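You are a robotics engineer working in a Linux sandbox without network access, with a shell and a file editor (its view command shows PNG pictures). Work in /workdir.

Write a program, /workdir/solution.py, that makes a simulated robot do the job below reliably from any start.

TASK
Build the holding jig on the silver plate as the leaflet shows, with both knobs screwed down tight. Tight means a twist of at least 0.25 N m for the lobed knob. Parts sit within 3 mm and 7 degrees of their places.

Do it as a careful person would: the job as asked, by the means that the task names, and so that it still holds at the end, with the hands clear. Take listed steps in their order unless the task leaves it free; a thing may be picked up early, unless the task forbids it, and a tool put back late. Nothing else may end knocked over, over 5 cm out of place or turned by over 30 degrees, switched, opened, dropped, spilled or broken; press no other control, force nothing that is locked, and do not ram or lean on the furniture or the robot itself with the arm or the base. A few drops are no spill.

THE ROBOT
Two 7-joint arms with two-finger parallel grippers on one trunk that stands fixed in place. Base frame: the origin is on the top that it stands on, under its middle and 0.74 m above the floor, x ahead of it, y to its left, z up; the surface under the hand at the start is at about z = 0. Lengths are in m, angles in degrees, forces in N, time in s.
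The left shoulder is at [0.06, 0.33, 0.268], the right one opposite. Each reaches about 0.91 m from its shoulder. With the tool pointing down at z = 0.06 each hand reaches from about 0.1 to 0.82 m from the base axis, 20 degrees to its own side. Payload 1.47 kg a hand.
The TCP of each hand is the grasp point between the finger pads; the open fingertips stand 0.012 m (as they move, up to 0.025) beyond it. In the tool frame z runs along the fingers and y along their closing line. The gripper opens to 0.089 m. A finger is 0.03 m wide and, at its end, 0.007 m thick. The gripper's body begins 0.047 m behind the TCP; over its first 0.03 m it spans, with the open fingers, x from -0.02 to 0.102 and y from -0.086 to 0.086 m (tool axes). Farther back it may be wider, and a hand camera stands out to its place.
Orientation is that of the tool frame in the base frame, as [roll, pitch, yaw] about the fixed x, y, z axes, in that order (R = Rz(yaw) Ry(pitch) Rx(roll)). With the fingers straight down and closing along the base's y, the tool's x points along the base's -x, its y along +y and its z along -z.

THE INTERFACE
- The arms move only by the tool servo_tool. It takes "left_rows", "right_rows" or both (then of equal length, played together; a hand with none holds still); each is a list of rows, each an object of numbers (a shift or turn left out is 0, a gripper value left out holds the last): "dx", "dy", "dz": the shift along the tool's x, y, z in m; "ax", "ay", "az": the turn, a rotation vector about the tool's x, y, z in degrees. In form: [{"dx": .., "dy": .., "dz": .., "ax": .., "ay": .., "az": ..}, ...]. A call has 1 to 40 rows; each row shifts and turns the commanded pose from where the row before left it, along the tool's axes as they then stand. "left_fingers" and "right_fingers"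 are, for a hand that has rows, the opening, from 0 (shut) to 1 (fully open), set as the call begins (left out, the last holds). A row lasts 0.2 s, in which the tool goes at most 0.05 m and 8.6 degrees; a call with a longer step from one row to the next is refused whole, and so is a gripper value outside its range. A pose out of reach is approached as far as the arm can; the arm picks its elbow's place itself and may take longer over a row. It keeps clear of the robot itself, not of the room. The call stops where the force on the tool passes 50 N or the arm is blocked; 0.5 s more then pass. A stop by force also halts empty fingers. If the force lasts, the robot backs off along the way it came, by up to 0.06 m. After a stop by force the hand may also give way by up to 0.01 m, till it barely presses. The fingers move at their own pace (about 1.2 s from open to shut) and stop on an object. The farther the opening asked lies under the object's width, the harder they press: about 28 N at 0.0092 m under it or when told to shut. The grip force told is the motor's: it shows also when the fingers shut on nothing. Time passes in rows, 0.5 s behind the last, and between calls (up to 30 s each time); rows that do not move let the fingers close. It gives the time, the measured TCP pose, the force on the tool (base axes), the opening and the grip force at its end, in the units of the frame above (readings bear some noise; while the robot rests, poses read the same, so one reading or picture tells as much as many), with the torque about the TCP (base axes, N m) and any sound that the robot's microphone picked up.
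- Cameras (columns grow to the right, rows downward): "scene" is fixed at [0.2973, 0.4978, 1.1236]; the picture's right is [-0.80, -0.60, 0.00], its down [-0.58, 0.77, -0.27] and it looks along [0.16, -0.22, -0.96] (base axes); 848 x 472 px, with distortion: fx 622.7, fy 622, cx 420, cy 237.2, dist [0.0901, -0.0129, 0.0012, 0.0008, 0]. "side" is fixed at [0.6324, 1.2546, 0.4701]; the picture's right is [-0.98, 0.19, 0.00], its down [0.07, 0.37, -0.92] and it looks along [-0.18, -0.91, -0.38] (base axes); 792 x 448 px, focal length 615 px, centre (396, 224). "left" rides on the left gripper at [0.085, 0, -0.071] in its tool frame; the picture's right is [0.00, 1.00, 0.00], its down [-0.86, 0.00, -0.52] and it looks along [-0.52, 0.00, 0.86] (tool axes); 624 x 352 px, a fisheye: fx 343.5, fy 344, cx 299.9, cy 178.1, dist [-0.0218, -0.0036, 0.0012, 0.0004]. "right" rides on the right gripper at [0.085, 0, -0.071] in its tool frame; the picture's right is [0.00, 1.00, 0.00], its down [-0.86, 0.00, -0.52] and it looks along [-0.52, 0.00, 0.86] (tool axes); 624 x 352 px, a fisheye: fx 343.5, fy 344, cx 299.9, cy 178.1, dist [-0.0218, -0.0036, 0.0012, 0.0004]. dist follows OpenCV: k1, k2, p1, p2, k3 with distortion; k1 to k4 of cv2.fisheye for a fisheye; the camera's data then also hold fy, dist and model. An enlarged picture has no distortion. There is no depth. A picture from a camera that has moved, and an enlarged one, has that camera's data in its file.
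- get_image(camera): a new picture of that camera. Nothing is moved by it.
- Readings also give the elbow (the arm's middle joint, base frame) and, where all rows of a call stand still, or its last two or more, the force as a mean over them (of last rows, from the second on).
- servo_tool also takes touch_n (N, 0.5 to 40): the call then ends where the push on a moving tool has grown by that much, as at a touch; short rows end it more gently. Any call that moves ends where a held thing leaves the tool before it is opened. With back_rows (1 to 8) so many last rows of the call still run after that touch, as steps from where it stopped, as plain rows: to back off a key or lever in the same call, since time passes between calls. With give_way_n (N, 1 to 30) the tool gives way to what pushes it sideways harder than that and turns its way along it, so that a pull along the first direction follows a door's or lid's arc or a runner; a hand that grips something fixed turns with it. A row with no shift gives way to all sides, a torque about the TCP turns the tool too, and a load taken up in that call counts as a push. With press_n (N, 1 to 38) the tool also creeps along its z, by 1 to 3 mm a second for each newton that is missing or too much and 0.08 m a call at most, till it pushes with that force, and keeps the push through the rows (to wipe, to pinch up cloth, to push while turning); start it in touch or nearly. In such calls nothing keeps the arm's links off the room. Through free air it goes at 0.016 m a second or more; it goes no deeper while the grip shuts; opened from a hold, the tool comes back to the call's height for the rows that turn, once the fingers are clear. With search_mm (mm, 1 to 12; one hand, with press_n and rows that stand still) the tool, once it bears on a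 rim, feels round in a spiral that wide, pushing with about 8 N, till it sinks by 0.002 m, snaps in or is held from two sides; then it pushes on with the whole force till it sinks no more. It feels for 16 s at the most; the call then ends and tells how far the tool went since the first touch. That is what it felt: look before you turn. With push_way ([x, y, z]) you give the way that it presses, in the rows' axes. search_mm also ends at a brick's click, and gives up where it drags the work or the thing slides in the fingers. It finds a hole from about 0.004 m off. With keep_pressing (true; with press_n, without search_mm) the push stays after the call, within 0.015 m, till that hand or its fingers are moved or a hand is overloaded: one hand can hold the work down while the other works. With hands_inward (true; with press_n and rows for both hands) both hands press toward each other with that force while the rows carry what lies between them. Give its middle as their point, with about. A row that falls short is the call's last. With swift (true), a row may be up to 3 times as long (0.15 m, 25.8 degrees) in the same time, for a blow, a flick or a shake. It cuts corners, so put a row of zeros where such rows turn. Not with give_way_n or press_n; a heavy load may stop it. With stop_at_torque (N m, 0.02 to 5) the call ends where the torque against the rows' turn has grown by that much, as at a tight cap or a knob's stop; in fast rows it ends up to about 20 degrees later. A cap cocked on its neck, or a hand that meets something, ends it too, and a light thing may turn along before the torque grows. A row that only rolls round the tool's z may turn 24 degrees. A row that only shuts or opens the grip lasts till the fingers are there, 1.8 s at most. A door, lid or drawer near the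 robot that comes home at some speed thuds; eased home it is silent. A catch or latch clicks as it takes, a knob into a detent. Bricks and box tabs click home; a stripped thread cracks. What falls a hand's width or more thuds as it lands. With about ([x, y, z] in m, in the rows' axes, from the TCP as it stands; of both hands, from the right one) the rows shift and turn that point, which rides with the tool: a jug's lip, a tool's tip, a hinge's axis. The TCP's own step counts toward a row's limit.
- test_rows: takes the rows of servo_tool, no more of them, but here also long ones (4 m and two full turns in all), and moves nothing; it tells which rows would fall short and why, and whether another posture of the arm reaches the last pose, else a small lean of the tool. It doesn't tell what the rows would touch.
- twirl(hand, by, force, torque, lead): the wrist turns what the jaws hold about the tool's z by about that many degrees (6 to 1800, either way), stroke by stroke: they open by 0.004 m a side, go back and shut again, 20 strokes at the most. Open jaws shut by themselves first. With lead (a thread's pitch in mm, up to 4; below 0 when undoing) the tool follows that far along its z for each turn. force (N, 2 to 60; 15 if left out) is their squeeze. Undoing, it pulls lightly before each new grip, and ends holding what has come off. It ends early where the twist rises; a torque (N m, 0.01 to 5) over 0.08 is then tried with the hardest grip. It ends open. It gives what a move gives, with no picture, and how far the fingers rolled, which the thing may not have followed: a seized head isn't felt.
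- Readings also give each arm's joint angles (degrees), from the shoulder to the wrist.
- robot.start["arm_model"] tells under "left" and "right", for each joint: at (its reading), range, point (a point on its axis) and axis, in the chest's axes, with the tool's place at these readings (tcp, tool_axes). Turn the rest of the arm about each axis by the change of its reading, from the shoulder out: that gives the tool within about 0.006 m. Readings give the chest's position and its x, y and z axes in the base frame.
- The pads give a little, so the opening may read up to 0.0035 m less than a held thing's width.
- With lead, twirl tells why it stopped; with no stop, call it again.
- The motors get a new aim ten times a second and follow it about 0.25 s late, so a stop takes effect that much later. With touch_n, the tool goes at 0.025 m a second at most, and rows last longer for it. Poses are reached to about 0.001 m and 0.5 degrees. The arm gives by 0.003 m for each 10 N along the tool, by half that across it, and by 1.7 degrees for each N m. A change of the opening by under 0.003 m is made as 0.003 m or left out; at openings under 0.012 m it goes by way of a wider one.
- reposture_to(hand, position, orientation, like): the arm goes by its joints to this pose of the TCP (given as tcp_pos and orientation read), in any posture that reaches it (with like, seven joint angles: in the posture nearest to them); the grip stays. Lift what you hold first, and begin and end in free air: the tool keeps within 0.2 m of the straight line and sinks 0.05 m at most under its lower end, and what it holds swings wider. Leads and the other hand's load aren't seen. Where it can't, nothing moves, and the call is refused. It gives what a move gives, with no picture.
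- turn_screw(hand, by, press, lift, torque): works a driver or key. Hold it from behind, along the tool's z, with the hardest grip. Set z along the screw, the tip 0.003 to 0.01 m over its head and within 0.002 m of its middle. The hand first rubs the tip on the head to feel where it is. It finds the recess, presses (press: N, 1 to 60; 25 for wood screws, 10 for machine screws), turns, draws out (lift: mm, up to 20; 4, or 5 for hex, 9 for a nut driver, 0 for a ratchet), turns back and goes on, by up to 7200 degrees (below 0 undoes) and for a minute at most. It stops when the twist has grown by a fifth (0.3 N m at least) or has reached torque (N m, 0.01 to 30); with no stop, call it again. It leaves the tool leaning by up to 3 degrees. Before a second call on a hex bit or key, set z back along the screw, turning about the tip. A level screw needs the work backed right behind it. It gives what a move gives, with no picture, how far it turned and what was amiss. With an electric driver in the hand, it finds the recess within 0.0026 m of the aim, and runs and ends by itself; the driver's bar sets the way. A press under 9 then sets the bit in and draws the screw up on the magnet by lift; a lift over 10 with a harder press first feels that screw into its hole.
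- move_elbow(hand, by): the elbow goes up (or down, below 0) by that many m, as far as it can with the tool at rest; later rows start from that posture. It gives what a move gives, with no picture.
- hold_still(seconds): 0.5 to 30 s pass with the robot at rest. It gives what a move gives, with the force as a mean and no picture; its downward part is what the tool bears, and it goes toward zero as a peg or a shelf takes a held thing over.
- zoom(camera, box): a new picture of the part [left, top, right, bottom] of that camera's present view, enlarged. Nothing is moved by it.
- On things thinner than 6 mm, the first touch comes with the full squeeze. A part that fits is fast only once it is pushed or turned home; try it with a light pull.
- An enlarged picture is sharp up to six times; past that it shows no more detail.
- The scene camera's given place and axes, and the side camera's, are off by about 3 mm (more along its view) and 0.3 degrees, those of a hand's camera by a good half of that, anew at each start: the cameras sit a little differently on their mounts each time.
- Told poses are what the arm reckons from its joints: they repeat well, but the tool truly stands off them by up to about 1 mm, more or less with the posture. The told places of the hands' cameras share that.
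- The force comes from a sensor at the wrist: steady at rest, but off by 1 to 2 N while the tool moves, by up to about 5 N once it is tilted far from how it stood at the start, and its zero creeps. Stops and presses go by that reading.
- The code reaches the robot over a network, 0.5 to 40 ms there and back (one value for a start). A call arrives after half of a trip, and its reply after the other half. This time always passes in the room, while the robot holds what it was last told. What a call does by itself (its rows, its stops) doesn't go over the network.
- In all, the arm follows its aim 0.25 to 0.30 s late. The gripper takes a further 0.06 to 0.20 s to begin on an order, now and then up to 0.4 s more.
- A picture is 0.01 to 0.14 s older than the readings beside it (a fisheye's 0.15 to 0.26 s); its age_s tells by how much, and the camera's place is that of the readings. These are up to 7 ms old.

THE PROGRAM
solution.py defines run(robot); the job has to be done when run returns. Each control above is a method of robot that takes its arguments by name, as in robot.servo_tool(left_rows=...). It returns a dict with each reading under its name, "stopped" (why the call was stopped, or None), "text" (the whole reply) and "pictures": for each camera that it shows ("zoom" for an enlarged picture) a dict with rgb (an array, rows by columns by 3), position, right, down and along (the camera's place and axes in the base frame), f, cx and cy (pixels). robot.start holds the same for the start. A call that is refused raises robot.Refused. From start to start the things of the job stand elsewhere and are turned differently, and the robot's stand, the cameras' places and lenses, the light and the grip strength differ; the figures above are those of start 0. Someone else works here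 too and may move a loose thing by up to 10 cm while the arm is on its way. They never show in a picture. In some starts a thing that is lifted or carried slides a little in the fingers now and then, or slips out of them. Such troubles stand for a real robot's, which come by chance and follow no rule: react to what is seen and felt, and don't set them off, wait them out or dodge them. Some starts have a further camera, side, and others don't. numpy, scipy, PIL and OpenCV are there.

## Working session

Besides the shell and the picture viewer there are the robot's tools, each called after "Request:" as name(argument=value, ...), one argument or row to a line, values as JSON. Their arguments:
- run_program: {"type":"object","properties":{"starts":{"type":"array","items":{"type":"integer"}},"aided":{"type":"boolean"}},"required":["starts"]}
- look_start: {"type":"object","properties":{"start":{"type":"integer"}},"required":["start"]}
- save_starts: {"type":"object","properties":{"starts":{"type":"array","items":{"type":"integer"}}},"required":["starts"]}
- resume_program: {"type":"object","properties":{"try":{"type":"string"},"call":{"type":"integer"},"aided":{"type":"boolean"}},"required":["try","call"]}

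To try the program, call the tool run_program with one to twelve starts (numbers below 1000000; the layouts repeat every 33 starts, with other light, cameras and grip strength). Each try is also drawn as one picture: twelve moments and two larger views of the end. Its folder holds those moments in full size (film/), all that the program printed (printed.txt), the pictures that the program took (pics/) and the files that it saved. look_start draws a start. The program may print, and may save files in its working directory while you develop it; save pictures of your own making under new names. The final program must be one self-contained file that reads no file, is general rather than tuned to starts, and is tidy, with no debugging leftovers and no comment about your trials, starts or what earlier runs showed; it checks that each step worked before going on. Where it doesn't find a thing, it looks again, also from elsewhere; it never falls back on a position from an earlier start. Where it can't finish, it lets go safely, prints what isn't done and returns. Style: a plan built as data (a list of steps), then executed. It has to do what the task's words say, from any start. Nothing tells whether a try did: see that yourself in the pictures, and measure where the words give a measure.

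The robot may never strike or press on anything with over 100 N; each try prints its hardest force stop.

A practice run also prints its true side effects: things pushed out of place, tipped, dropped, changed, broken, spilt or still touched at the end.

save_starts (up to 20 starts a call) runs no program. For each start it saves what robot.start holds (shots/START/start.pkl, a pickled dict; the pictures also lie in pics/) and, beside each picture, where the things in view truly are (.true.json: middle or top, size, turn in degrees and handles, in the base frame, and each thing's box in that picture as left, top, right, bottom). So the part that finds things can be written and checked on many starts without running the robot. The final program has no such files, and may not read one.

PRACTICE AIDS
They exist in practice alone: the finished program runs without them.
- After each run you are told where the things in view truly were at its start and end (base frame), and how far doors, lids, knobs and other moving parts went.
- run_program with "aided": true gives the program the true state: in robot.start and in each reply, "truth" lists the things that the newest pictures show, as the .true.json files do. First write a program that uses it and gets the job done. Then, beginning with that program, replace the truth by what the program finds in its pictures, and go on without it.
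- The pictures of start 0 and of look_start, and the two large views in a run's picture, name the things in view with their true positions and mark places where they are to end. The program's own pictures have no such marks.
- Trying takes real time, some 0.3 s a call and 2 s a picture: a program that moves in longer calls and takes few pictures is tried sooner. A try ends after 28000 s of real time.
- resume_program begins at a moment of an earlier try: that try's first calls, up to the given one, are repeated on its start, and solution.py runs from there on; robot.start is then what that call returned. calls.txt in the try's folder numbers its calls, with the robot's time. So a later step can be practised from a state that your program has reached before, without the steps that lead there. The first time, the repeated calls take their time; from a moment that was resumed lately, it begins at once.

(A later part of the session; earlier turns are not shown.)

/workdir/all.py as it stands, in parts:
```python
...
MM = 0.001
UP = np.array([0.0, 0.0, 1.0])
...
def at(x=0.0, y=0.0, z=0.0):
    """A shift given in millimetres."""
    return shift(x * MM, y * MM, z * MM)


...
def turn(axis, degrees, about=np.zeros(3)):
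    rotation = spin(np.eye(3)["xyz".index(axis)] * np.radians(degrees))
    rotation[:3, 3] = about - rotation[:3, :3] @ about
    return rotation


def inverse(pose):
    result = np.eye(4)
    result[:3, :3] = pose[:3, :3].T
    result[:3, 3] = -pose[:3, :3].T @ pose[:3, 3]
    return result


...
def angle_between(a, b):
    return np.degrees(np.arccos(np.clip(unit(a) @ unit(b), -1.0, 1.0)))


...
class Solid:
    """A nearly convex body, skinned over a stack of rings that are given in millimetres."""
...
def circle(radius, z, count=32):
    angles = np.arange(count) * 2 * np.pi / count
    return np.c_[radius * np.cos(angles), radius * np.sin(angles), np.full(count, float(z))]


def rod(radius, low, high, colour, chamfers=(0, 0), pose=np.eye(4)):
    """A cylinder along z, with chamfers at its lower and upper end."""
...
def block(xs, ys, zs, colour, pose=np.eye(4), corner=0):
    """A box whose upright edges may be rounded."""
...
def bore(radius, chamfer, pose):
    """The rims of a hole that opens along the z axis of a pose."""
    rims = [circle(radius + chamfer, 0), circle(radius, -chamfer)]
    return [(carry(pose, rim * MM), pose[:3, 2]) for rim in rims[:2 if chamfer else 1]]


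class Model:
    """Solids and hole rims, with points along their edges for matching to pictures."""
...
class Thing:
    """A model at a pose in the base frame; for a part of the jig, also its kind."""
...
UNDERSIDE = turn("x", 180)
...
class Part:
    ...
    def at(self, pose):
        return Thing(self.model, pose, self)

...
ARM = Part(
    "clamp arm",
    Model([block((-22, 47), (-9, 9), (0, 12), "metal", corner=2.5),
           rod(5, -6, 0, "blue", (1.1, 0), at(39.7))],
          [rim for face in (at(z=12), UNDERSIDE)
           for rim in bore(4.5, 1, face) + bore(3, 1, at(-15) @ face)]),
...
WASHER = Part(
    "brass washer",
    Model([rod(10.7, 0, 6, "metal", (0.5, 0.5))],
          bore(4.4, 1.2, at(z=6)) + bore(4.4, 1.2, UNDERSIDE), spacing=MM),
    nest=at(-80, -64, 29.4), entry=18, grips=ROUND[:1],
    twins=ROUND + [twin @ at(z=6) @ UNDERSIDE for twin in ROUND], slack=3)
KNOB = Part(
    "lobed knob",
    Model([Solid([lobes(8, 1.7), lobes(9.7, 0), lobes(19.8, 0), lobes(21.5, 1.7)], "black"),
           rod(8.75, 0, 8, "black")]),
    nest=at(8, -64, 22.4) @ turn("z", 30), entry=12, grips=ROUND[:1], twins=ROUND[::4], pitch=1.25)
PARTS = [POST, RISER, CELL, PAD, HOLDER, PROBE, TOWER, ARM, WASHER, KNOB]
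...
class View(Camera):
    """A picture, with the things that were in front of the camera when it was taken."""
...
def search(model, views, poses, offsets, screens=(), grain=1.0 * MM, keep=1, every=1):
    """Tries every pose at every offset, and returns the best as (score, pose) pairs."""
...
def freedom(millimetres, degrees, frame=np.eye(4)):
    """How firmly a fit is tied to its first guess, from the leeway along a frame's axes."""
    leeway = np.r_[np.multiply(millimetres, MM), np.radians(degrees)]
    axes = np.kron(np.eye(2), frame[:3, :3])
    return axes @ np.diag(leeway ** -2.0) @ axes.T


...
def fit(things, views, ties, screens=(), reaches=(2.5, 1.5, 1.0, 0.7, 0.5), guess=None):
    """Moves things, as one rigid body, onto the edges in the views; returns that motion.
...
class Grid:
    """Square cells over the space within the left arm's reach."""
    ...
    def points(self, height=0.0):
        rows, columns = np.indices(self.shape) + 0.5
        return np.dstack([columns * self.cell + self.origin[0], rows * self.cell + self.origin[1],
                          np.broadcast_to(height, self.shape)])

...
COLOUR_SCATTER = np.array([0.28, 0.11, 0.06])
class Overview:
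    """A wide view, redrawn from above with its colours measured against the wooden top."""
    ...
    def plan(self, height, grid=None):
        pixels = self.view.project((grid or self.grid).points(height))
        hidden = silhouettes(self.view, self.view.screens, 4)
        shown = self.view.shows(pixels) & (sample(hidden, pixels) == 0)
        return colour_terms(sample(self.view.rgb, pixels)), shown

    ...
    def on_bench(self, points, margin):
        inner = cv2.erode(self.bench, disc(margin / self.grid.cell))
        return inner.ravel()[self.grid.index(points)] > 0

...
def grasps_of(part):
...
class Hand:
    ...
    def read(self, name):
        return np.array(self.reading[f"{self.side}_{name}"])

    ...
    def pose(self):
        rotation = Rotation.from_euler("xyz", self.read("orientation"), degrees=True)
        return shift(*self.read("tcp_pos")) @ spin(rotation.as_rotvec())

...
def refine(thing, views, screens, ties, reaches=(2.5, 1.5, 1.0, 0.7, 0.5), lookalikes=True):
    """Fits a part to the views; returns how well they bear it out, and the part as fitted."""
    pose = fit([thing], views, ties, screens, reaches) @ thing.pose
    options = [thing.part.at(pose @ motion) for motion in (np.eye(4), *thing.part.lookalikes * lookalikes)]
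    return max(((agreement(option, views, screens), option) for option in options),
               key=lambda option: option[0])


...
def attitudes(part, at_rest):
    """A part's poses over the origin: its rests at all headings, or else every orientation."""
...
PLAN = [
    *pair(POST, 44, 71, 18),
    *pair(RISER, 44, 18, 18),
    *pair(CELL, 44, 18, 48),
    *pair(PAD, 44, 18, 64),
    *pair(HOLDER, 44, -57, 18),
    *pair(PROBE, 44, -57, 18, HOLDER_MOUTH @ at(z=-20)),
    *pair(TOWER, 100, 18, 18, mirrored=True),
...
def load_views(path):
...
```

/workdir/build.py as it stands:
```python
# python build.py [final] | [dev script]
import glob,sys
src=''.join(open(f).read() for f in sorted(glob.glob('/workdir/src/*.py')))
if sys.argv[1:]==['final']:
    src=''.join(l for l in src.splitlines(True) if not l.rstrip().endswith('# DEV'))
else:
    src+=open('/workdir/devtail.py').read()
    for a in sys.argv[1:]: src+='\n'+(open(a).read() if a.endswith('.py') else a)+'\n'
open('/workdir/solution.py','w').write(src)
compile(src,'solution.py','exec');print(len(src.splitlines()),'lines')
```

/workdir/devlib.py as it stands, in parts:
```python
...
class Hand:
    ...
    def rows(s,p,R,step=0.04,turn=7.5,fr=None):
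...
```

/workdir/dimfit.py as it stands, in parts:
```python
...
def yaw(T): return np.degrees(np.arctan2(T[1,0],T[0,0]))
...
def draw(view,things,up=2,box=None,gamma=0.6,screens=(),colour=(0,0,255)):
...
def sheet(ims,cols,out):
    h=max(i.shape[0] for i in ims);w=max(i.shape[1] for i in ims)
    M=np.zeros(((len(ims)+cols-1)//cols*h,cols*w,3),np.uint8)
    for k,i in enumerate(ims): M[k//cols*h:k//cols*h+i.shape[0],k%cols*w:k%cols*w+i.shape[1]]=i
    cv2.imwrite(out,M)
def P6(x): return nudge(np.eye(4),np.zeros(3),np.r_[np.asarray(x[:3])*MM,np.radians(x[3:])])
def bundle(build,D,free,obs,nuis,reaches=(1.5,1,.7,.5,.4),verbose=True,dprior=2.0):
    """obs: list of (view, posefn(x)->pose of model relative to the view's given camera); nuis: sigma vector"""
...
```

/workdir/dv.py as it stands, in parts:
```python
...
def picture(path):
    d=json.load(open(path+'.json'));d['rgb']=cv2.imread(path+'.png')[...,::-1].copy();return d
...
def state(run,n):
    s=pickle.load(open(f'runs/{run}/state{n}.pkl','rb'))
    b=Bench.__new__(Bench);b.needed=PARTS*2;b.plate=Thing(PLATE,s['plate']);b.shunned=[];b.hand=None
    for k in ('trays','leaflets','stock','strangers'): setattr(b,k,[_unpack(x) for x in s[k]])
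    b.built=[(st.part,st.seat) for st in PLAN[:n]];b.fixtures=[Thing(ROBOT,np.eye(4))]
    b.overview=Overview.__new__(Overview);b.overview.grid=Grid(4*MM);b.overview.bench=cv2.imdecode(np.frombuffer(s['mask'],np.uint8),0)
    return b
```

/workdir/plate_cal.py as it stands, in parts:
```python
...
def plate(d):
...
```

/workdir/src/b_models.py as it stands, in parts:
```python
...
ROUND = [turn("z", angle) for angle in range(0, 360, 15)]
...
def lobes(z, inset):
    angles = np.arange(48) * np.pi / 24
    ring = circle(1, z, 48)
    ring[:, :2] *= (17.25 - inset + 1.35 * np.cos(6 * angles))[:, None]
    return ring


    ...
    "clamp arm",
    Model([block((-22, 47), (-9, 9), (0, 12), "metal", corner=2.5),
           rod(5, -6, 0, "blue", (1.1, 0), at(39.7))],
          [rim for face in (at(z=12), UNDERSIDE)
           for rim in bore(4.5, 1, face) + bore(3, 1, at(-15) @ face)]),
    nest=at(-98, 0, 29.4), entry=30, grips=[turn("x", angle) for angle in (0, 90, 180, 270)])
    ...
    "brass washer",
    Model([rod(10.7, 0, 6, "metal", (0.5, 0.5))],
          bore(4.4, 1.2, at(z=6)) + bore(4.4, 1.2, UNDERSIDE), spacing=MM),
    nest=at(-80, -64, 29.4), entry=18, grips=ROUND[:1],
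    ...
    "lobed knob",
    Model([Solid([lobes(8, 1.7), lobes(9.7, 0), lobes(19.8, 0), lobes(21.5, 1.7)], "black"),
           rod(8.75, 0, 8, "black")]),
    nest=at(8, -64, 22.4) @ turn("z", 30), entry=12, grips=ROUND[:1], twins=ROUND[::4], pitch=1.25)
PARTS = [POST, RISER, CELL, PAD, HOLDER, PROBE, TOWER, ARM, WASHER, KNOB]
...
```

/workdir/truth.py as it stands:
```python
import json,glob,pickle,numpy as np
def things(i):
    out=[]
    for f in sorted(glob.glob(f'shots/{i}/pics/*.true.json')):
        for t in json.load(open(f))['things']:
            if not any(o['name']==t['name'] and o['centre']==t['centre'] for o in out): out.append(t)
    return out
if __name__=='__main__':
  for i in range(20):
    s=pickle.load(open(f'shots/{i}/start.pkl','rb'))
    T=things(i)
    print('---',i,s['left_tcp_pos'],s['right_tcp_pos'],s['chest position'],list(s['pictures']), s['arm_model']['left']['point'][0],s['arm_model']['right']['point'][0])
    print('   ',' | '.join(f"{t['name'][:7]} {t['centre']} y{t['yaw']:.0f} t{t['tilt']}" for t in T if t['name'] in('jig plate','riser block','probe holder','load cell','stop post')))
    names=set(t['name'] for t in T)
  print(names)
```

```bash
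cd /workdir && grep "^4[5-8]" runs/013_start41/moves.txt | cut -c1-210; echo; grep "^19[4-9]\|^20" runs/013_start33/moves.txt | cut -c1-200; echo; grep "^16[0-9]\|^18\|^19\|^2[01]" runs/013_start43/moves.txt | cut -c1-200; cat runs/013_start*/log.txt | grep "sight" | awk '{print $NF}' | sort -n | awk '{a[NR]=$1} END{print a[int(NR*.1)],a[int(NR*.25)],a[int(NR*.5)],a[int(NR*.75)]}'; cat runs/013_start*/log.txt | grep felt | awk '{printf "%s ", $4}'
```

```text
45.8 servo_tool {'left_rows': 20, 'left_fingers': 1.0} -> [0.3257, 0.0408, 0.1125] F[-0.3, 0.0, 0.1] M[0.01, -0.06, 0.01] gap88.8 q[40, -8, 2, 149, 32, 34, 91] 
450.9 servo_tool {'left_rows': 7} -> [0.3154, 0.1009, 0.1231] F[0.1, -0.2, -1.7] M[0.02, -0.01, -0.03] gap30.0 q[26, -16, 16, 152, 7, 44, 72] 
454.9 servo_tool {'left_rows': 17} -> [0.507, 0.3647, 0.208] F[-0.1, 0.0, -1.3] M[-0.02, -0.04, -0.02] gap30.0 q[4, -3, -8, 123, 0, 59, 41] 
460.2 servo_tool {'left_rows': 26, 'touch_n': 5} -> [0.5073, 0.3663, 0.1108] F[0.3, -2.8, -1.2] M[-0.07, -0.13, -0.01] gap30.0 q[3, 6, -8, 131, 2, 44, 38] stopped in row 21 (left hand): the force on the tool ch
480.3 servo_tool {'left_rows': 2, 'press_n': 12, 'push_way': [0.01, -0.0, 1.0], 'search_mm': 3} -> [0.5059, 0.3653, 0.0845] F[13.0, -0.9, 2.2] M[0.0, -0.06, 0.05] gap30.0 q[3, 9, -7, 132, 2, 39, 37] t: 480.3 | 
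481.3 servo_tool {'left_rows': 2, 'press_n': 10, 'push_way': [-0.0, 0.0, 1.0]} -> [0.5059, 0.3653, 0.0845] F[9.6, -1.0, 8.5] M[-0.06, 0.0, 0.05] gap30.0 q[3, 9, -7, 132, 2, 39, 36] 
482.0 servo_tool {'left_rows': 1} -> [0.5057, 0.3654, 0.0845] F[13.4, -0.7, 2.4] M[0.0, 0.01, 0.04] gap30.0 q[3, 9, -7, 133, 2, 38, 37] 
484.2 servo_tool {'left_rows': 2, 'left_fingers': 0.45} -> [0.5058, 0.3654, 0.0845] F[-0.3, -0.2, 0.4] M[0.02, -0.07, -0.03] gap40.4 q[3, 9, -7, 133, 2, 38, 37] 
486.1 servo_tool {'left_rows': 7} -> [0.4995, 0.366, 0.1384] F[-0.1, 0.0, 0.4] M[-0.03, -0.04, -0.02] gap40.4 q[3, 2, -8, 130, 0, 48, 38] 

197.9 servo_tool {'left_rows': 15, 'left_fingers': 0.52} -> [0.685, 0.3461, 0.1157] F[0.9, 0.0, 0.7] M[0.02, 0.16, -0.02] gap45.5 q[10, 36, -18, 88, 24, 57, 92] 
201.4 servo_tool {'left_rows': 14, 'touch_n': 6} -> [0.6847, 0.3454, 0.0545] F[0.8, 0.3, 0.5] M[-0.02, 0.15, -0.03] gap45.5 q[9, 41, -16, 90, 26, 51, 90] 
203.6 servo_tool {'left_rows': 2, 'left_fingers': 0.0} -> [0.6849, 0.3458, 0.0545] F[0.7, 0.3, 0.8] M[0.0, 0.13, -0.02] gap0.0 q[9, 41, -16, 90, 26, 51, 90] 
205.3 servo_tool {'left_rows': 2, 'left_fingers': 0.52} -> [0.6849, 0.3458, 0.0544] F[0.7, 0.2, 0.8] M[0.0, 0.14, -0.02] gap45.5 q[9, 41, -16, 90, 26, 51, 90] 
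207.5 servo_tool {'left_rows': 8} -> [0.6853, 0.3456, 0.1112] F[0.9, 0.0, 0.8] M[0.03, 0.16, -0.02] gap45.5 q[10, 36, -18, 88, 24, 57, 92] 
209.4 servo_tool {'left_rows': 7, 'touch_n': 25} -> [0.6852, 0.3454, 0.136] F[0.7, 0.5, 0.7] M[-0.06, 0.13, -0.03] gap45.5 q[10, 35, -18, 87, 23, 60, 93] 

18.2 servo_tool {'left_rows': 35, 'left_fingers': 1.0} -> [0.4553, 0.3384, 0.1709] F[0.0, -0.2, 0.3] M[0.03, 0.0, 0.0] gap88.8 q[11, -10, -12, 138, -3, 52, -128] 
164.7 servo_tool {'left_rows': 22} -> [0.5078, 0.346, 0.0795] F[-0.1, 0.3, -0.9] M[-0.03, -0.02, 0.0] gap36.0 q[-5, 19, 10, 117, -19, 60, -29] 
166.7 servo_tool {'left_rows': 11, 'touch_n': 5} -> [0.5075, 0.3467, 0.0691] F[-0.1, 0.0, 0.6] M[0.02, -0.04, 0.0] gap36.0 q[-6, 20, 10, 118, -18, 58, -29] stopped in row 6 (left hand): the force on t
181.3 servo_tool {'left_rows': 2, 'press_n': 12, 'push_way': [0.33, -0.0, 0.94], 'search_mm': 3} -> [0.5076, 0.3468, 0.068] F[-0.9, -0.5, 0.9] M[0.07, 0.02, 0.01] gap36.0 q[-5, 20, 9, 119, -19, 57, -2
198.5 servo_tool {'left_rows': 2, 'press_n': 12, 'push_way': [0.33, 0.01, 0.95], 'search_mm': 3} -> [0.5102, 0.3446, 0.0673] F[-2.9, -2.8, 6.4] M[-0.16, 0.09, -0.2] gap36.0 q[-6, 20, 9, 118, -18, 57, 
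208.8 servo_tool {'left_rows': 2, 'press_n': 12, 'push_way': [0.31, -0.0, 0.95], 'search_mm': 3} -> [0.5081, 0.3475, 0.0666] F[0.0, -0.7, 1.2] M[0.04, -0.04, 0.0] gap36.0 q[-6, 20, 9, 119, -17, 57, -2
209.8 servo_tool {'left_rows': 2, 'press_n': 10, 'push_way': [0.31, -0.0, 0.95]} -> [0.5082, 0.3474, 0.0665] F[-4.3, -0.7, 9.9] M[0.12, 0.07, 0.01] gap36.0 q[-6, 20, 9, 118, -17, 57, -29] 
210.5 servo_tool {'left_rows': 1} -> [0.5082, 0.3474, 0.0666] F[-1.4, -0.3, 3.0] M[0.06, -0.02, 0.0] gap36.0 q[-6, 20, 9, 118, -17, 57, -29] 
212.1 servo_tool {'left_rows': 5} -> [0.5071, 0.3471, 0.0782] F[0.0, -0.2, -1.1] M[0.04, -0.01, -0.02] gap36.0 q[-5, 19, 9, 118, -18, 60, -30] 
214.1 servo_tool {'left_rows': 7, 'touch_n': 25} -> [0.5073, 0.3471, 0.1034] F[0.4, -0.4, -0.9] M[0.06, 0.04, -0.01] gap36.0 q[-5, 16, 9, 117, -17, 63, -31] 
215.9 servo_tool {'left_rows': 6} -> [0.5068, 0.3463, 0.08] F[-0.1, -0.3, -0.9] M[0.04, -0.04, -0.02] gap36.0 q[-5, 18, 9, 118, -18, 60, -30] 
217.8 servo_tool {'left_rows': 5} -> [0.507, 0.3456, 0.0983] F[0.1, -0.2, -0.9] M[0.03, -0.01, 0.0] gap36.0 q[-5, 16, 9, 119, -16, 60, -31] 
0.14 0.30 0.64 0.77
8.92 9.67 8.82 8.32 0.38 9.44 0.58 -0.70 7.80 0.77 0.93 -0.85 -0.78 8.38 8.98 -1.04 -1.01 25.34 -0.29 0.29 0.02 0.94 9.73 19.78 8.02 0.15 0.60 0.55 -0.79 -0.78 8.38 8.33 -0.16 -1.15 -0.17 -0.02 1.51 0.54 2.15 18.49 
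```

```bash
cd /workdir && cat > t.py <<'E'
exec(open('dv.py').read())
V=load_views('runs/013_start43')
import re
L=open('runs/013_start43/log.txt').read().splitlines()
step=0;rows=[]
for l in L:
    if 'STEP' in l: step=int(l.split()[4])
    if ' sight ' in l: rows.append((step,int(l.split()[1][1:]),float(l.split()[-1])))
print(rows)
b=state('013_start43',19);ims=[]
for n,i,s in [r for r in rows if r[2]<0.3][:6]:
    v=V[i];th=[b.plate]+[s.part.at(b.plate.pose@s.seat) for s in PLAN[:n]]
    m=fit(th,[v],freedom((1.5,1.5,.5),(.1,.1,.4)),(),(3,2,1.5,1,.7,.5))
    S=v.size[0];ims.append(draw(v,[Thing(t.model,m@t.pose) for t in th],430,(0,0,S,S),gamma=0.8))
sheet(ims,3,'v/a.png')
E
python t.py
```

```text
[(0, 13, 0.77), (0, 14, 0.82), (1, 16, 0.78), (1, 17, 0.82), (2, 22, 0.12), (2, 23, 0.12), (2, 24, 0.14), (2, 25, 0.0), (3, 29, 0.54), (3, 30, 0.35), (4, 32, 0.41), (4, 33, 0.28), (5, 35, 0.0), (5, 36, 0.5), (6, 38, 0.28), (6, 39, 0.62), (7, 41, 0.1), (7, 42, 0.68), (8, 44, 0.72), (8, 45, 0.64), (9, 47, 0.63), (9, 48, 0.7), (10, 50, 0.67), (10, 51, 0.69), (11, 53, 0.83), (11, 54, 0.9), (12, 56, 0.9), (12, 57, 0.24), (13, 59, 0.91), (13, 60, 0.79), (14, 62, 0.84), (14, 63, 0.21), (15, 65, 0.54), (15, 66, 0.72), (16, 68, 0.75), (16, 69, 0.23), (16, 70, 0.18), (17, 72, 0.77), (17, 73, 0.75), (18, 75, 0.64), (18, 76, 0.72), (19, 80, 0.81), (19, 81, 0.35)]
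```

View /workdir/v/a.png

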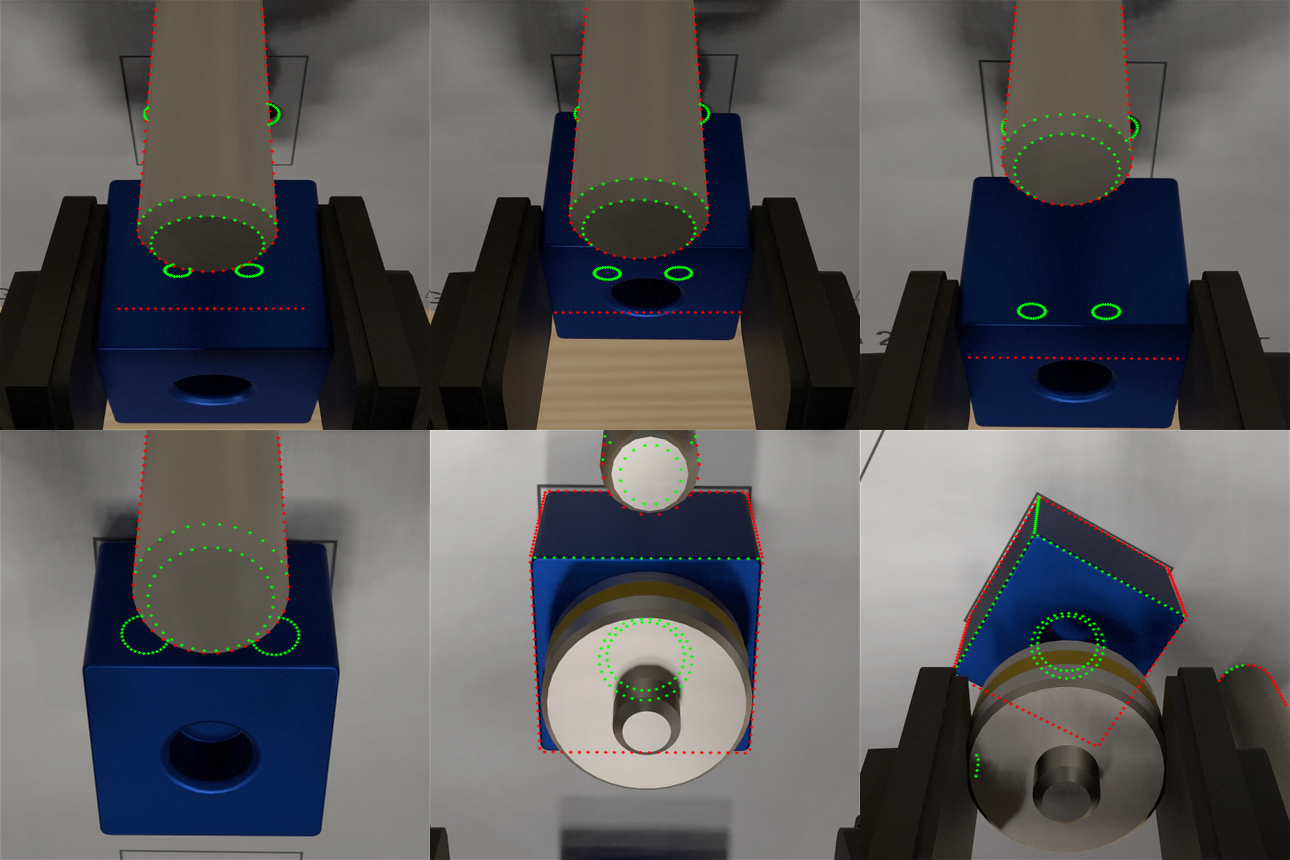

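```bash
cd /workdir && cat > t.py <<'E'
exec(open('dv.py').read())
V=load_views('runs/013_start43');b=state('013_start43',19)
def sighted(i,n,excl):
    v=V[i];th=[b.plate]+[s.part.at(b.plate.pose@s.seat) for s in PLAN[:n]]
    m=fit(th,[v],freedom((1.5,1.5,.5),(.1,.1,.4)),[excl],(3,2,1.5,1,.7,.5));return m,[Thing(t.model,m@t.pose) for t in th]
def washer(D): return Model([rod(D['r'],0,D['h'],'metal',(D['c'],D['c']))],bore(D['b'],D['k'],at(z=D['h']))+bore(D['b'],D['k'],UNDERSIDE),spacing=MM)
obs=[];ims=[]
for j,(i,n) in enumerate(((70,16),(73,17),(75,16),(80,17))):
    s=b.plate.pose@PLAN[n].seat;m,th=sighted(i,16,WASHER.at(s));v=V[i];v.screens+=th
    obs.append((v,lambda x,s=m@s,j=j:s@P6([x[2*j],x[2*j+1],0,0,0,0])))
D,x=bundle(washer,dict(r=11.2,h=6,c=.8,b=4.5,k=1.2),['r','h','c','b','k'],obs,[1]*8);print(x)
for v,fn in obs: ims.append(draw(v,[Thing(washer(D),fn(x))],320))
def knob(D):
    def lob(z,inset):
        a=np.arange(48)*np.pi/24;r=circle(1,z,48);r[:,:2]*=(D['r']-inset+D['a']*np.cos(6*a))[:,None];return r
    return Model([Solid([lob(D['z0'],D['c']),lob(D['z0']+D['c'],0),lob(D['z1']-D['c'],0),lob(D['z1'],D['c'])],'black'),rod(8.75,0,D['z0'],'black')])
obs=[]
for j,(i,n) in enumerate(((76,18),(81,19))):
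    s=b.plate.pose@PLAN[n].seat;m,th=sighted(i,18,KNOB.at(s));v=V[i];v.screens+=th
    sc,t=max((refine(KNOB.at(m@s@turn('z',a)),[v],(),freedom((1,1,1),(.2,.2,10))) for a in range(0,60,10)),key=lambda o:o[0]);print(sc,(inverse(m@s)@t.pose)[:3,3]/MM)
    s=m@s@turn('z',yaw(inverse(m@s)@t.pose))
    obs.append((v,lambda x,s=s,j=j:s@P6([x[3*j],x[3*j+1],0,0,0,x[3*j+2]])))
D,x=bundle(knob,dict(r=17.25,a=1.35,z0=8,z1=21.5,c=1.7),['r','a','z0','z1','c'],obs,[.5,.5,5]*2);print(x)
for v,fn in obs: ims.append(draw(v,[Thing(knob(D),fn(x))],320,gamma=.45))
def arm(D): return Model([block((D['x0'],D['x1']),(-D['w'],D['w']),(0,D['h']),'metal',corner=D['cr']),rod(5,-6,0,'blue',(1.1,0),at(39.7))],[rim for face in (at(z=D['h']),UNDERSIDE) for rim in bore(D['b'],D['k'],face)+bore(D['b2'],D['k'],at(-15)@face)])
obs=[]
for j,(i,n) in enumerate(((63,14),(66,15),(68,14),(72,15))):
    s=b.plate.pose@PLAN[n].seat;m,th=sighted(i,14,ARM.at(s));v=V[i];v.screens+=th
    if i>67:v.screens.append(Thing(Model([rod(14,-3,9,'pale')]),v.tool@at(z=20)))
    obs.append((v,lambda x,s=m@s,j=j:s@P6([x[3*j],x[3*j+1],0,0,0,x[3*j+2]])))
D,x=bundle(arm,dict(x0=-22,x1=47,w=9,h=12,cr=2.5,b=4.5,b2=3,k=1),['x0','x1','w','h','cr','b','b2','k'],obs,[.7,.7,2]*4);print(x)
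for v,fn in obs[:2]: ims.append(draw(v,[Thing(arm(D),fn(x))],320))
sheet(ims,4,'v/a.png')
E
python t.py
```

```text
r=11.03(0.03) h=6.65(0.17) c=0.00(0.04) b=5.45(0.04) k=-0.00(0.06) rms 0.045
[ 0.01 -0.83 -0.02  0.21  0.01 -0.83  0.13  0.09]
0.7979188298182511 [-0.87  0.19  1.41]
0.7496632439700224 [0.79 0.22 1.32]
r=17.64(0.08) a=1.37(0.04) z0=9.52(0.59) z1=21.35(0.53) c=1.91(0.09) rms 0.041
[-0.27 -0.24  0.01 -0.07 -0.05 -0.06]
x0=-22.89(0.14) x1=45.34(0.15) w=8.81(0.03) h=11.93(0.11) cr=2.73(0.27) b=4.74(0.10) b2=2.86(0.11) k=1.06(0.10) rms 0.064
[ 0.89  0.42  0.45  0.88 -0.01  0.2   0.42 -0.18  1.38 -0.14  0.1   0.46]
```

View /workdir/v/a.png

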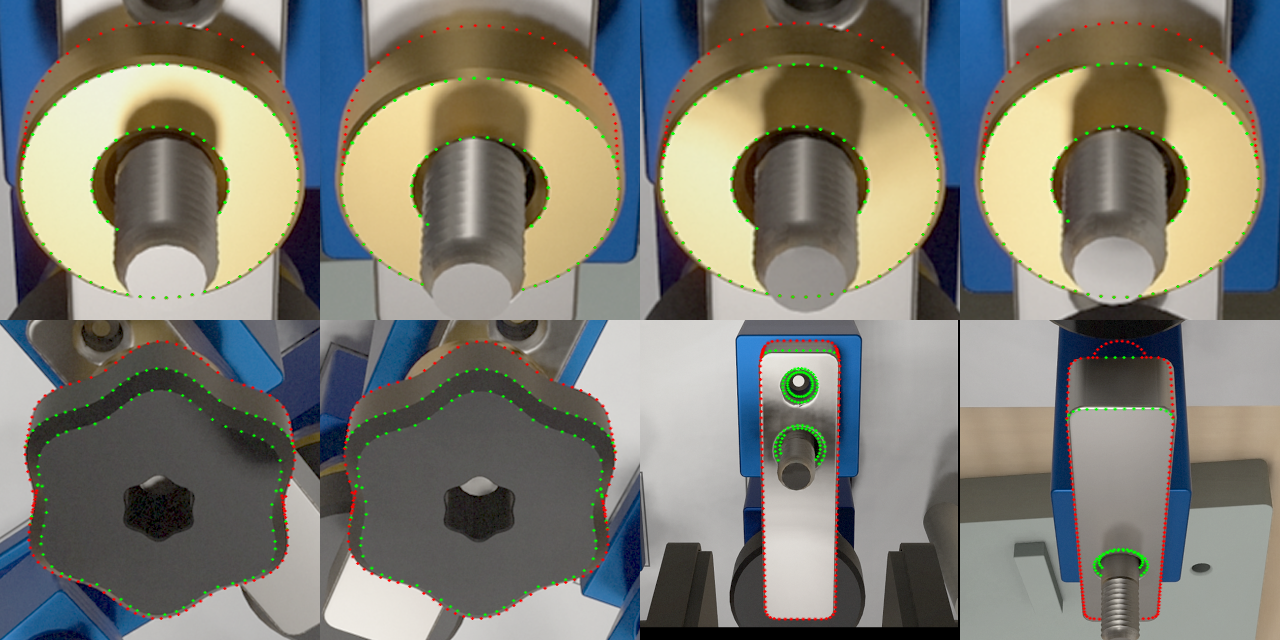

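```bash
cd /workdir && python - <<'E'
from truth import things
for k in (0,5,9):
  for t in things(k):
    if t['name'] in('brass washer','clamp arm'): print({a:b for a,b in t.items() if a not in('box','handles')})
E
sed -i "s/D,x=bundle(washer,dict(r=11.2,h=6,c=.8,b=4.5,k=1.2),\['r','h','c','b','k'\]/D,x=bundle(washer,dict(r=11.7,h=6,c=.8,b=4.5,k=1),['r','c','b']/; s/obs,\[1\]\*8)/obs,[1]*8,reaches=(.6,.5,.4,.3,.3))/" t.py && python t.py | head -2
```

```text
{'name': 'clamp arm', 'centre': [0.744, 0.619, 0.032], 'size': [0.069, 0.018, 0.018], 'yaw': -137.0, 'tilt': 0, 'foot_top_z': [0.023, 0.041]}
{'name': 'brass washer', 'centre': [0.696, 0.662, 0.032], 'size': [0.021, 0.021, 0.006], 'yaw': -137.0, 'tilt': 0, 'foot_top_z': [0.029, 0.035]}
{'name': 'clamp arm', 'centre': [0.733, 0.644, 0.032], 'size': [0.069, 0.018, 0.018], 'yaw': -128.0, 'tilt': 0, 'foot_top_z': [0.023, 0.041]}
{'name': 'brass washer', 'centre': [0.679, 0.679, 0.032], 'size': [0.021, 0.021, 0.006], 'yaw': -128.0, 'tilt': 0, 'foot_top_z': [0.029, 0.035]}
{'name': 'clamp arm', 'centre': [0.737, 0.645, 0.032], 'size': [0.069, 0.018, 0.018], 'yaw': -130.0, 'tilt': 0, 'foot_top_z': [0.023, 0.041]}
{'name': 'brass washer', 'centre': [0.685, 0.682, 0.032], 'size': [0.021, 0.021, 0.006], 'yaw': -130.0, 'tilt': 0, 'foot_top_z': [0.029, 0.035]}
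r=11.59(0.03) c=0.51(0.05) b=4.48(0.04) rms 0.036
[ 0.45 -0.82  0.47  0.2   0.43 -0.81  0.53  0.08]
```

```bash
cd /workdir && python - <<'E'
s=open('src/b_models.py').read()
s=s.replace('''Model([rod(10.7, 0, 6, "metal", (0.5, 0.5))],
          bore(4.4, 1.2, at(z=6)) + bore(4.4, 1.2, UNDERSIDE), spacing=MM)''','''Model([rod(11.5, 0, 6, "metal", (0.5, 0.5))],
          bore(4.5, 1, at(z=6)) + bore(4.5, 1, UNDERSIDE), spacing=MM)''')
s=s.replace("(17.25 - inset + 1.35 * np.cos(6 * angles))","(17.5 - inset + 1.37 * np.cos(6 * angles))")
s=s.replace('''[lobes(8, 1.7), lobes(9.7, 0), lobes(19.8, 0), lobes(21.5, 1.7)], "black"),
           rod(8.75, 0, 8, "black")]''','''[lobes(9, 1.9), lobes(10.9, 0), lobes(19.8, 0), lobes(21.7, 1.9)], "black"),
           rod(8.75, 0, 9, "black")]''')
s=s.replace("entry=12, grips=ROUND[:1], twins=ROUND[::4], pitch=1.25)","entry=12, grips=ROUND[2:3], twins=ROUND[::4],\n    pitch=1.25)")
s=s.replace("block((-22, 47), (-9, 9), (0, 12)","block((-22.3, 46.4), (-8.9, 8.9), (0, 12)").replace("for rim in bore(4.5, 1, face) + bore(3, 1,","for rim in bore(4.7, 1, face) + bore(2.9, 1,")
s=s.replace("HOLDER_MOUTH @ at(z=-20)","HOLDER_MOUTH @ at(z=-21)")
open('src/b_models.py','w').write(s)
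E
ls runs/013_start4*/pics/*scene.png
cat > t.py <<'E'
exec(open('dv.py').read())
p=sorted(glob.glob('runs/013_start33/pics/*_scene.png'))
A,B=[Overview(View(picture(x[:-4]))) for x in (p[1],p[3])]
g=Grid(2*MM);a,sa=A.plan(0.0,g);c,sc=B.plan(0.0,g)
d=c-a;ok=sa&sc&B.on_bench(g.points(),4*MM);print(np.median(d[ok],axis=0),1.48*np.median(np.abs(d[ok]),axis=0))
d=cv2.blur(d,(3,3))
im=np.hstack([np.clip(128+d[...,i]/COLOUR_SCATTER[i]*80,0,255)*ok for i in range(2)]).astype(np.uint8)
cv2.imwrite('v/a.png',im[150:650])
E
python t.py
```

```text
runs/013_start41/pics/000_scene.png
runs/013_start41/pics/004_scene.png
runs/013_start43/pics/000_scene.png
runs/013_start43/pics/004_scene.png
[ 0. -0.  0.] [0.01 0.01 0.01]
```

View /workdir/v/a.png

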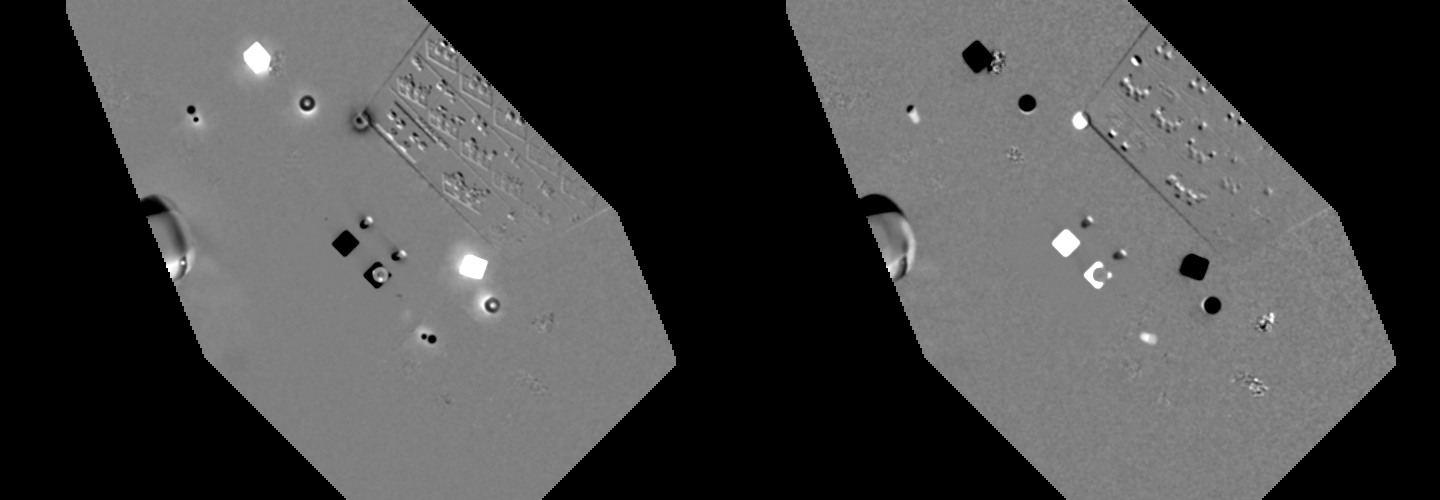

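```bash
cd /workdir && cat > t.py <<'E'
exec(open('dv.py').read())
for p in PARTS:
    print(p.name,[(round(angle_between(r[:3,2],UP)),int(f)) for r,f in p.rests],len(attitudes(p,True)),len(attitudes(p,False)),len(grasps_of(p).costs),set(zip(grasps_of(p).widths.tolist(),grasps_of(p).openings.tolist())))
E
python t.py
```

```text
stop post [(90, 1), (180, 1), (0, 0)] 26 87 1232 {(15, 25)}
riser block [(180, 1), (90, 1), (90, 1), (34, 1), (0, 0)] 96 618 5760 {(36, 46)}
load cell [(148, 1), (180, 1), (41, 1), (90, 1), (0, 1)] 62 87 840 {(32, 42)}
rest pad [(180, 1), (0, 1), (90, 1)] 26 87 794 {(40, 50)}
probe holder [(110, 1), (95, 1), (95, 1), (92, 1), (160, 1), (31, 1), (34, 1), (38, 0), (38, 0)] 216 1071 1486 {(28, 62), (30, 46)}
touch probe [(90, 1), (0, 1), (180, 0)] 26 87 1052 {(18, 28)}
clamp tower [(90, 1), (90, 1), (90, 1), (90, 1), (23, 0), (161, 1)] 144 1071 5760 {(36, 46), (30, 40)}
clamp arm [(180, 1), (90, 1), (90, 1), (6, 1), (51, 1), (51, 1), (90, 1), (90, 1)] 192 1071 4488 {(12, 34), (18, 28)}
brass washer [(0, 1), (90, 1)] 13 44 464 {(23, 33)}
lobed knob [(180, 1), (0, 1), (53, 1), (48, 0), (48, 0), (90, 1)] 104 234 510 {(38, 48)}
```

```bash
cd /workdir && cat > jstat.py <<'E'
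import sys,re,numpy as np,glob
for d in sorted(glob.glob('runs/%s_*'%sys.argv[1])):
    Q=np.array([eval(re.search(r'q(\[.*?\])',l).group(1)) for l in open(d+'/moves.txt') if 'right_rows' not in l])
    print(d[5:],'min',Q.min(0),'max',Q.max(0),'elbow moves',open(d+'/moves.txt').read().count('move_elbow'),'|j3|>60: %d/%d'%((abs(Q[:,2])>60).sum(),len(Q)))
E
python jstat.py 013; grep -h -B1 move_elbow runs/013*/moves.txt runs/012*/moves.txt | cut -c1-150;  cat runs/013*/log.txt | grep follow | sort -k4 -n -r | head -8
```

```text
013_start33 min [ -88  -30  -63   66  -29   28 -144] max [ 63  53  41 163  43  87 134] elbow moves 1 |j3|>60: 1/104
013_start41 min [ -68  -44 -143   59  -32   28 -127] max [ 66  53  26 170  41  93 122] elbow moves 3 |j3|>60: 2/208
013_start43 min [ -72  -30  -46   60  -39   20 -158] max [ 74  56  42 165  86  86 129] elbow moves 0 |j3|>60: 0/254
284.4 servo_tool {'left_rows': 22} -> [0.4698, 0.6162, 0.0648] F[0.9, 0.1, -0.8] M[-0.03, 0.13, 0.03] gap35.9 q[18, 30, -52, 121, 21, 41, 74] 
285.5 move_elbow {'hand': 'left', 'by': 0.2} -> [0.4698, 0.616, 0.0643] F[1.1, 0.5, -0.4] M[-0.1, 0.17, 0.02] gap35.9 q[4, 24, -37, 122, 7, 38, 84] t:
--
33.9 servo_tool {'left_rows': 16, 'left_fingers': 1.0} -> [0.2645, 0.1441, 0.2346] F[-0.2, -0.3, 0.2] M[0.05, -0.02, -0.01] gap88.8 q[13, -44, 25, 150
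35.1 move_elbow {'hand': 'left', 'by': 0.2} -> [0.2649, 0.1433, 0.2341] F[-0.2, -0.2, 0.0] M[0.02, -0.05, -0.01] gap88.8 q[39, -40, 3, 150, 1, 70, 87]
--
250.9 servo_tool {'left_rows': 17, 'left_fingers': 0.47} -> [0.4462, 0.6451, 0.0959] F[0.0, -0.1, 0.1] M[0.0, 0.0, -0.02] gap41.6 q[7, 23, -49, 120, 2
251.9 move_elbow {'hand': 'left', 'by': 0.2} -> [0.4463, 0.6449, 0.0955] F[-0.3, -0.1, 0.4] M[-0.01, -0.04, 0.0] gap41.6 q[0, 20, -41, 120, 18, 46, -7
--
594.6 servo_tool {'left_rows': 22, 'left_fingers': 1.0} -> [-0.0324, 0.8402, 0.3508] F[-0.1, 0.0, 0.5] M[-0.01, -0.03, 0.0] gap88.8 q[17, -32, -93, 85
596.2 move_elbow {'hand': 'left', 'by': 0.2} -> [-0.032, 0.8397, 0.3514] F[-0.3, 0.3, 0.4] M[-0.07, -0.05, -0.02] gap88.8 q[47, -10, -143, 86, -6, 86,
--
252.6 servo_tool {'left_rows': 16, 'left_fingers': 0.56} -> [0.1011, 0.069, 0.1066] F[-0.2, 0.0, 0.3] M[-0.03, -0.06, -0.01] gap50.4 q[47, -37, 38, 16
253.7 move_elbow {'hand': 'left', 'by': 0.2} -> [0.1011, 0.069, 0.1066] F[-0.1, -0.1, 0.3] M[0.0, -0.03, -0.01] gap50.4 q[67, -32, 16, 166, 12, 45, 10
--
503.3 servo_tool {'left_rows': 23, 'left_fingers': 1.0} -> [-0.0303, 0.8416, 0.3505] F[-0.1, -0.1, 0.4] M[0.01, -0.03, -0.02] gap88.8 q[20, -22, -105,
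504.8 move_elbow {'hand': 'left', 'by': 0.2} -> [-0.0306, 0.8418, 0.3507] F[-0.1, 0.2, 0.7] M[-0.04, -0.02, -0.03] gap88.8 q[60, -9, -157, 86, -4, 85,
486 #55 follow 8.69 1.00
422 #49 follow 3.59 0.00
533 #56 follow 3.53 0.10
597 #62 follow 3.10 0.14
232 #24 follow 3.10 0.43
40 #4 follow 3.03 0.59
553 #58 follow 2.98 0.53
595 #67 follow 2.94 0.30
```

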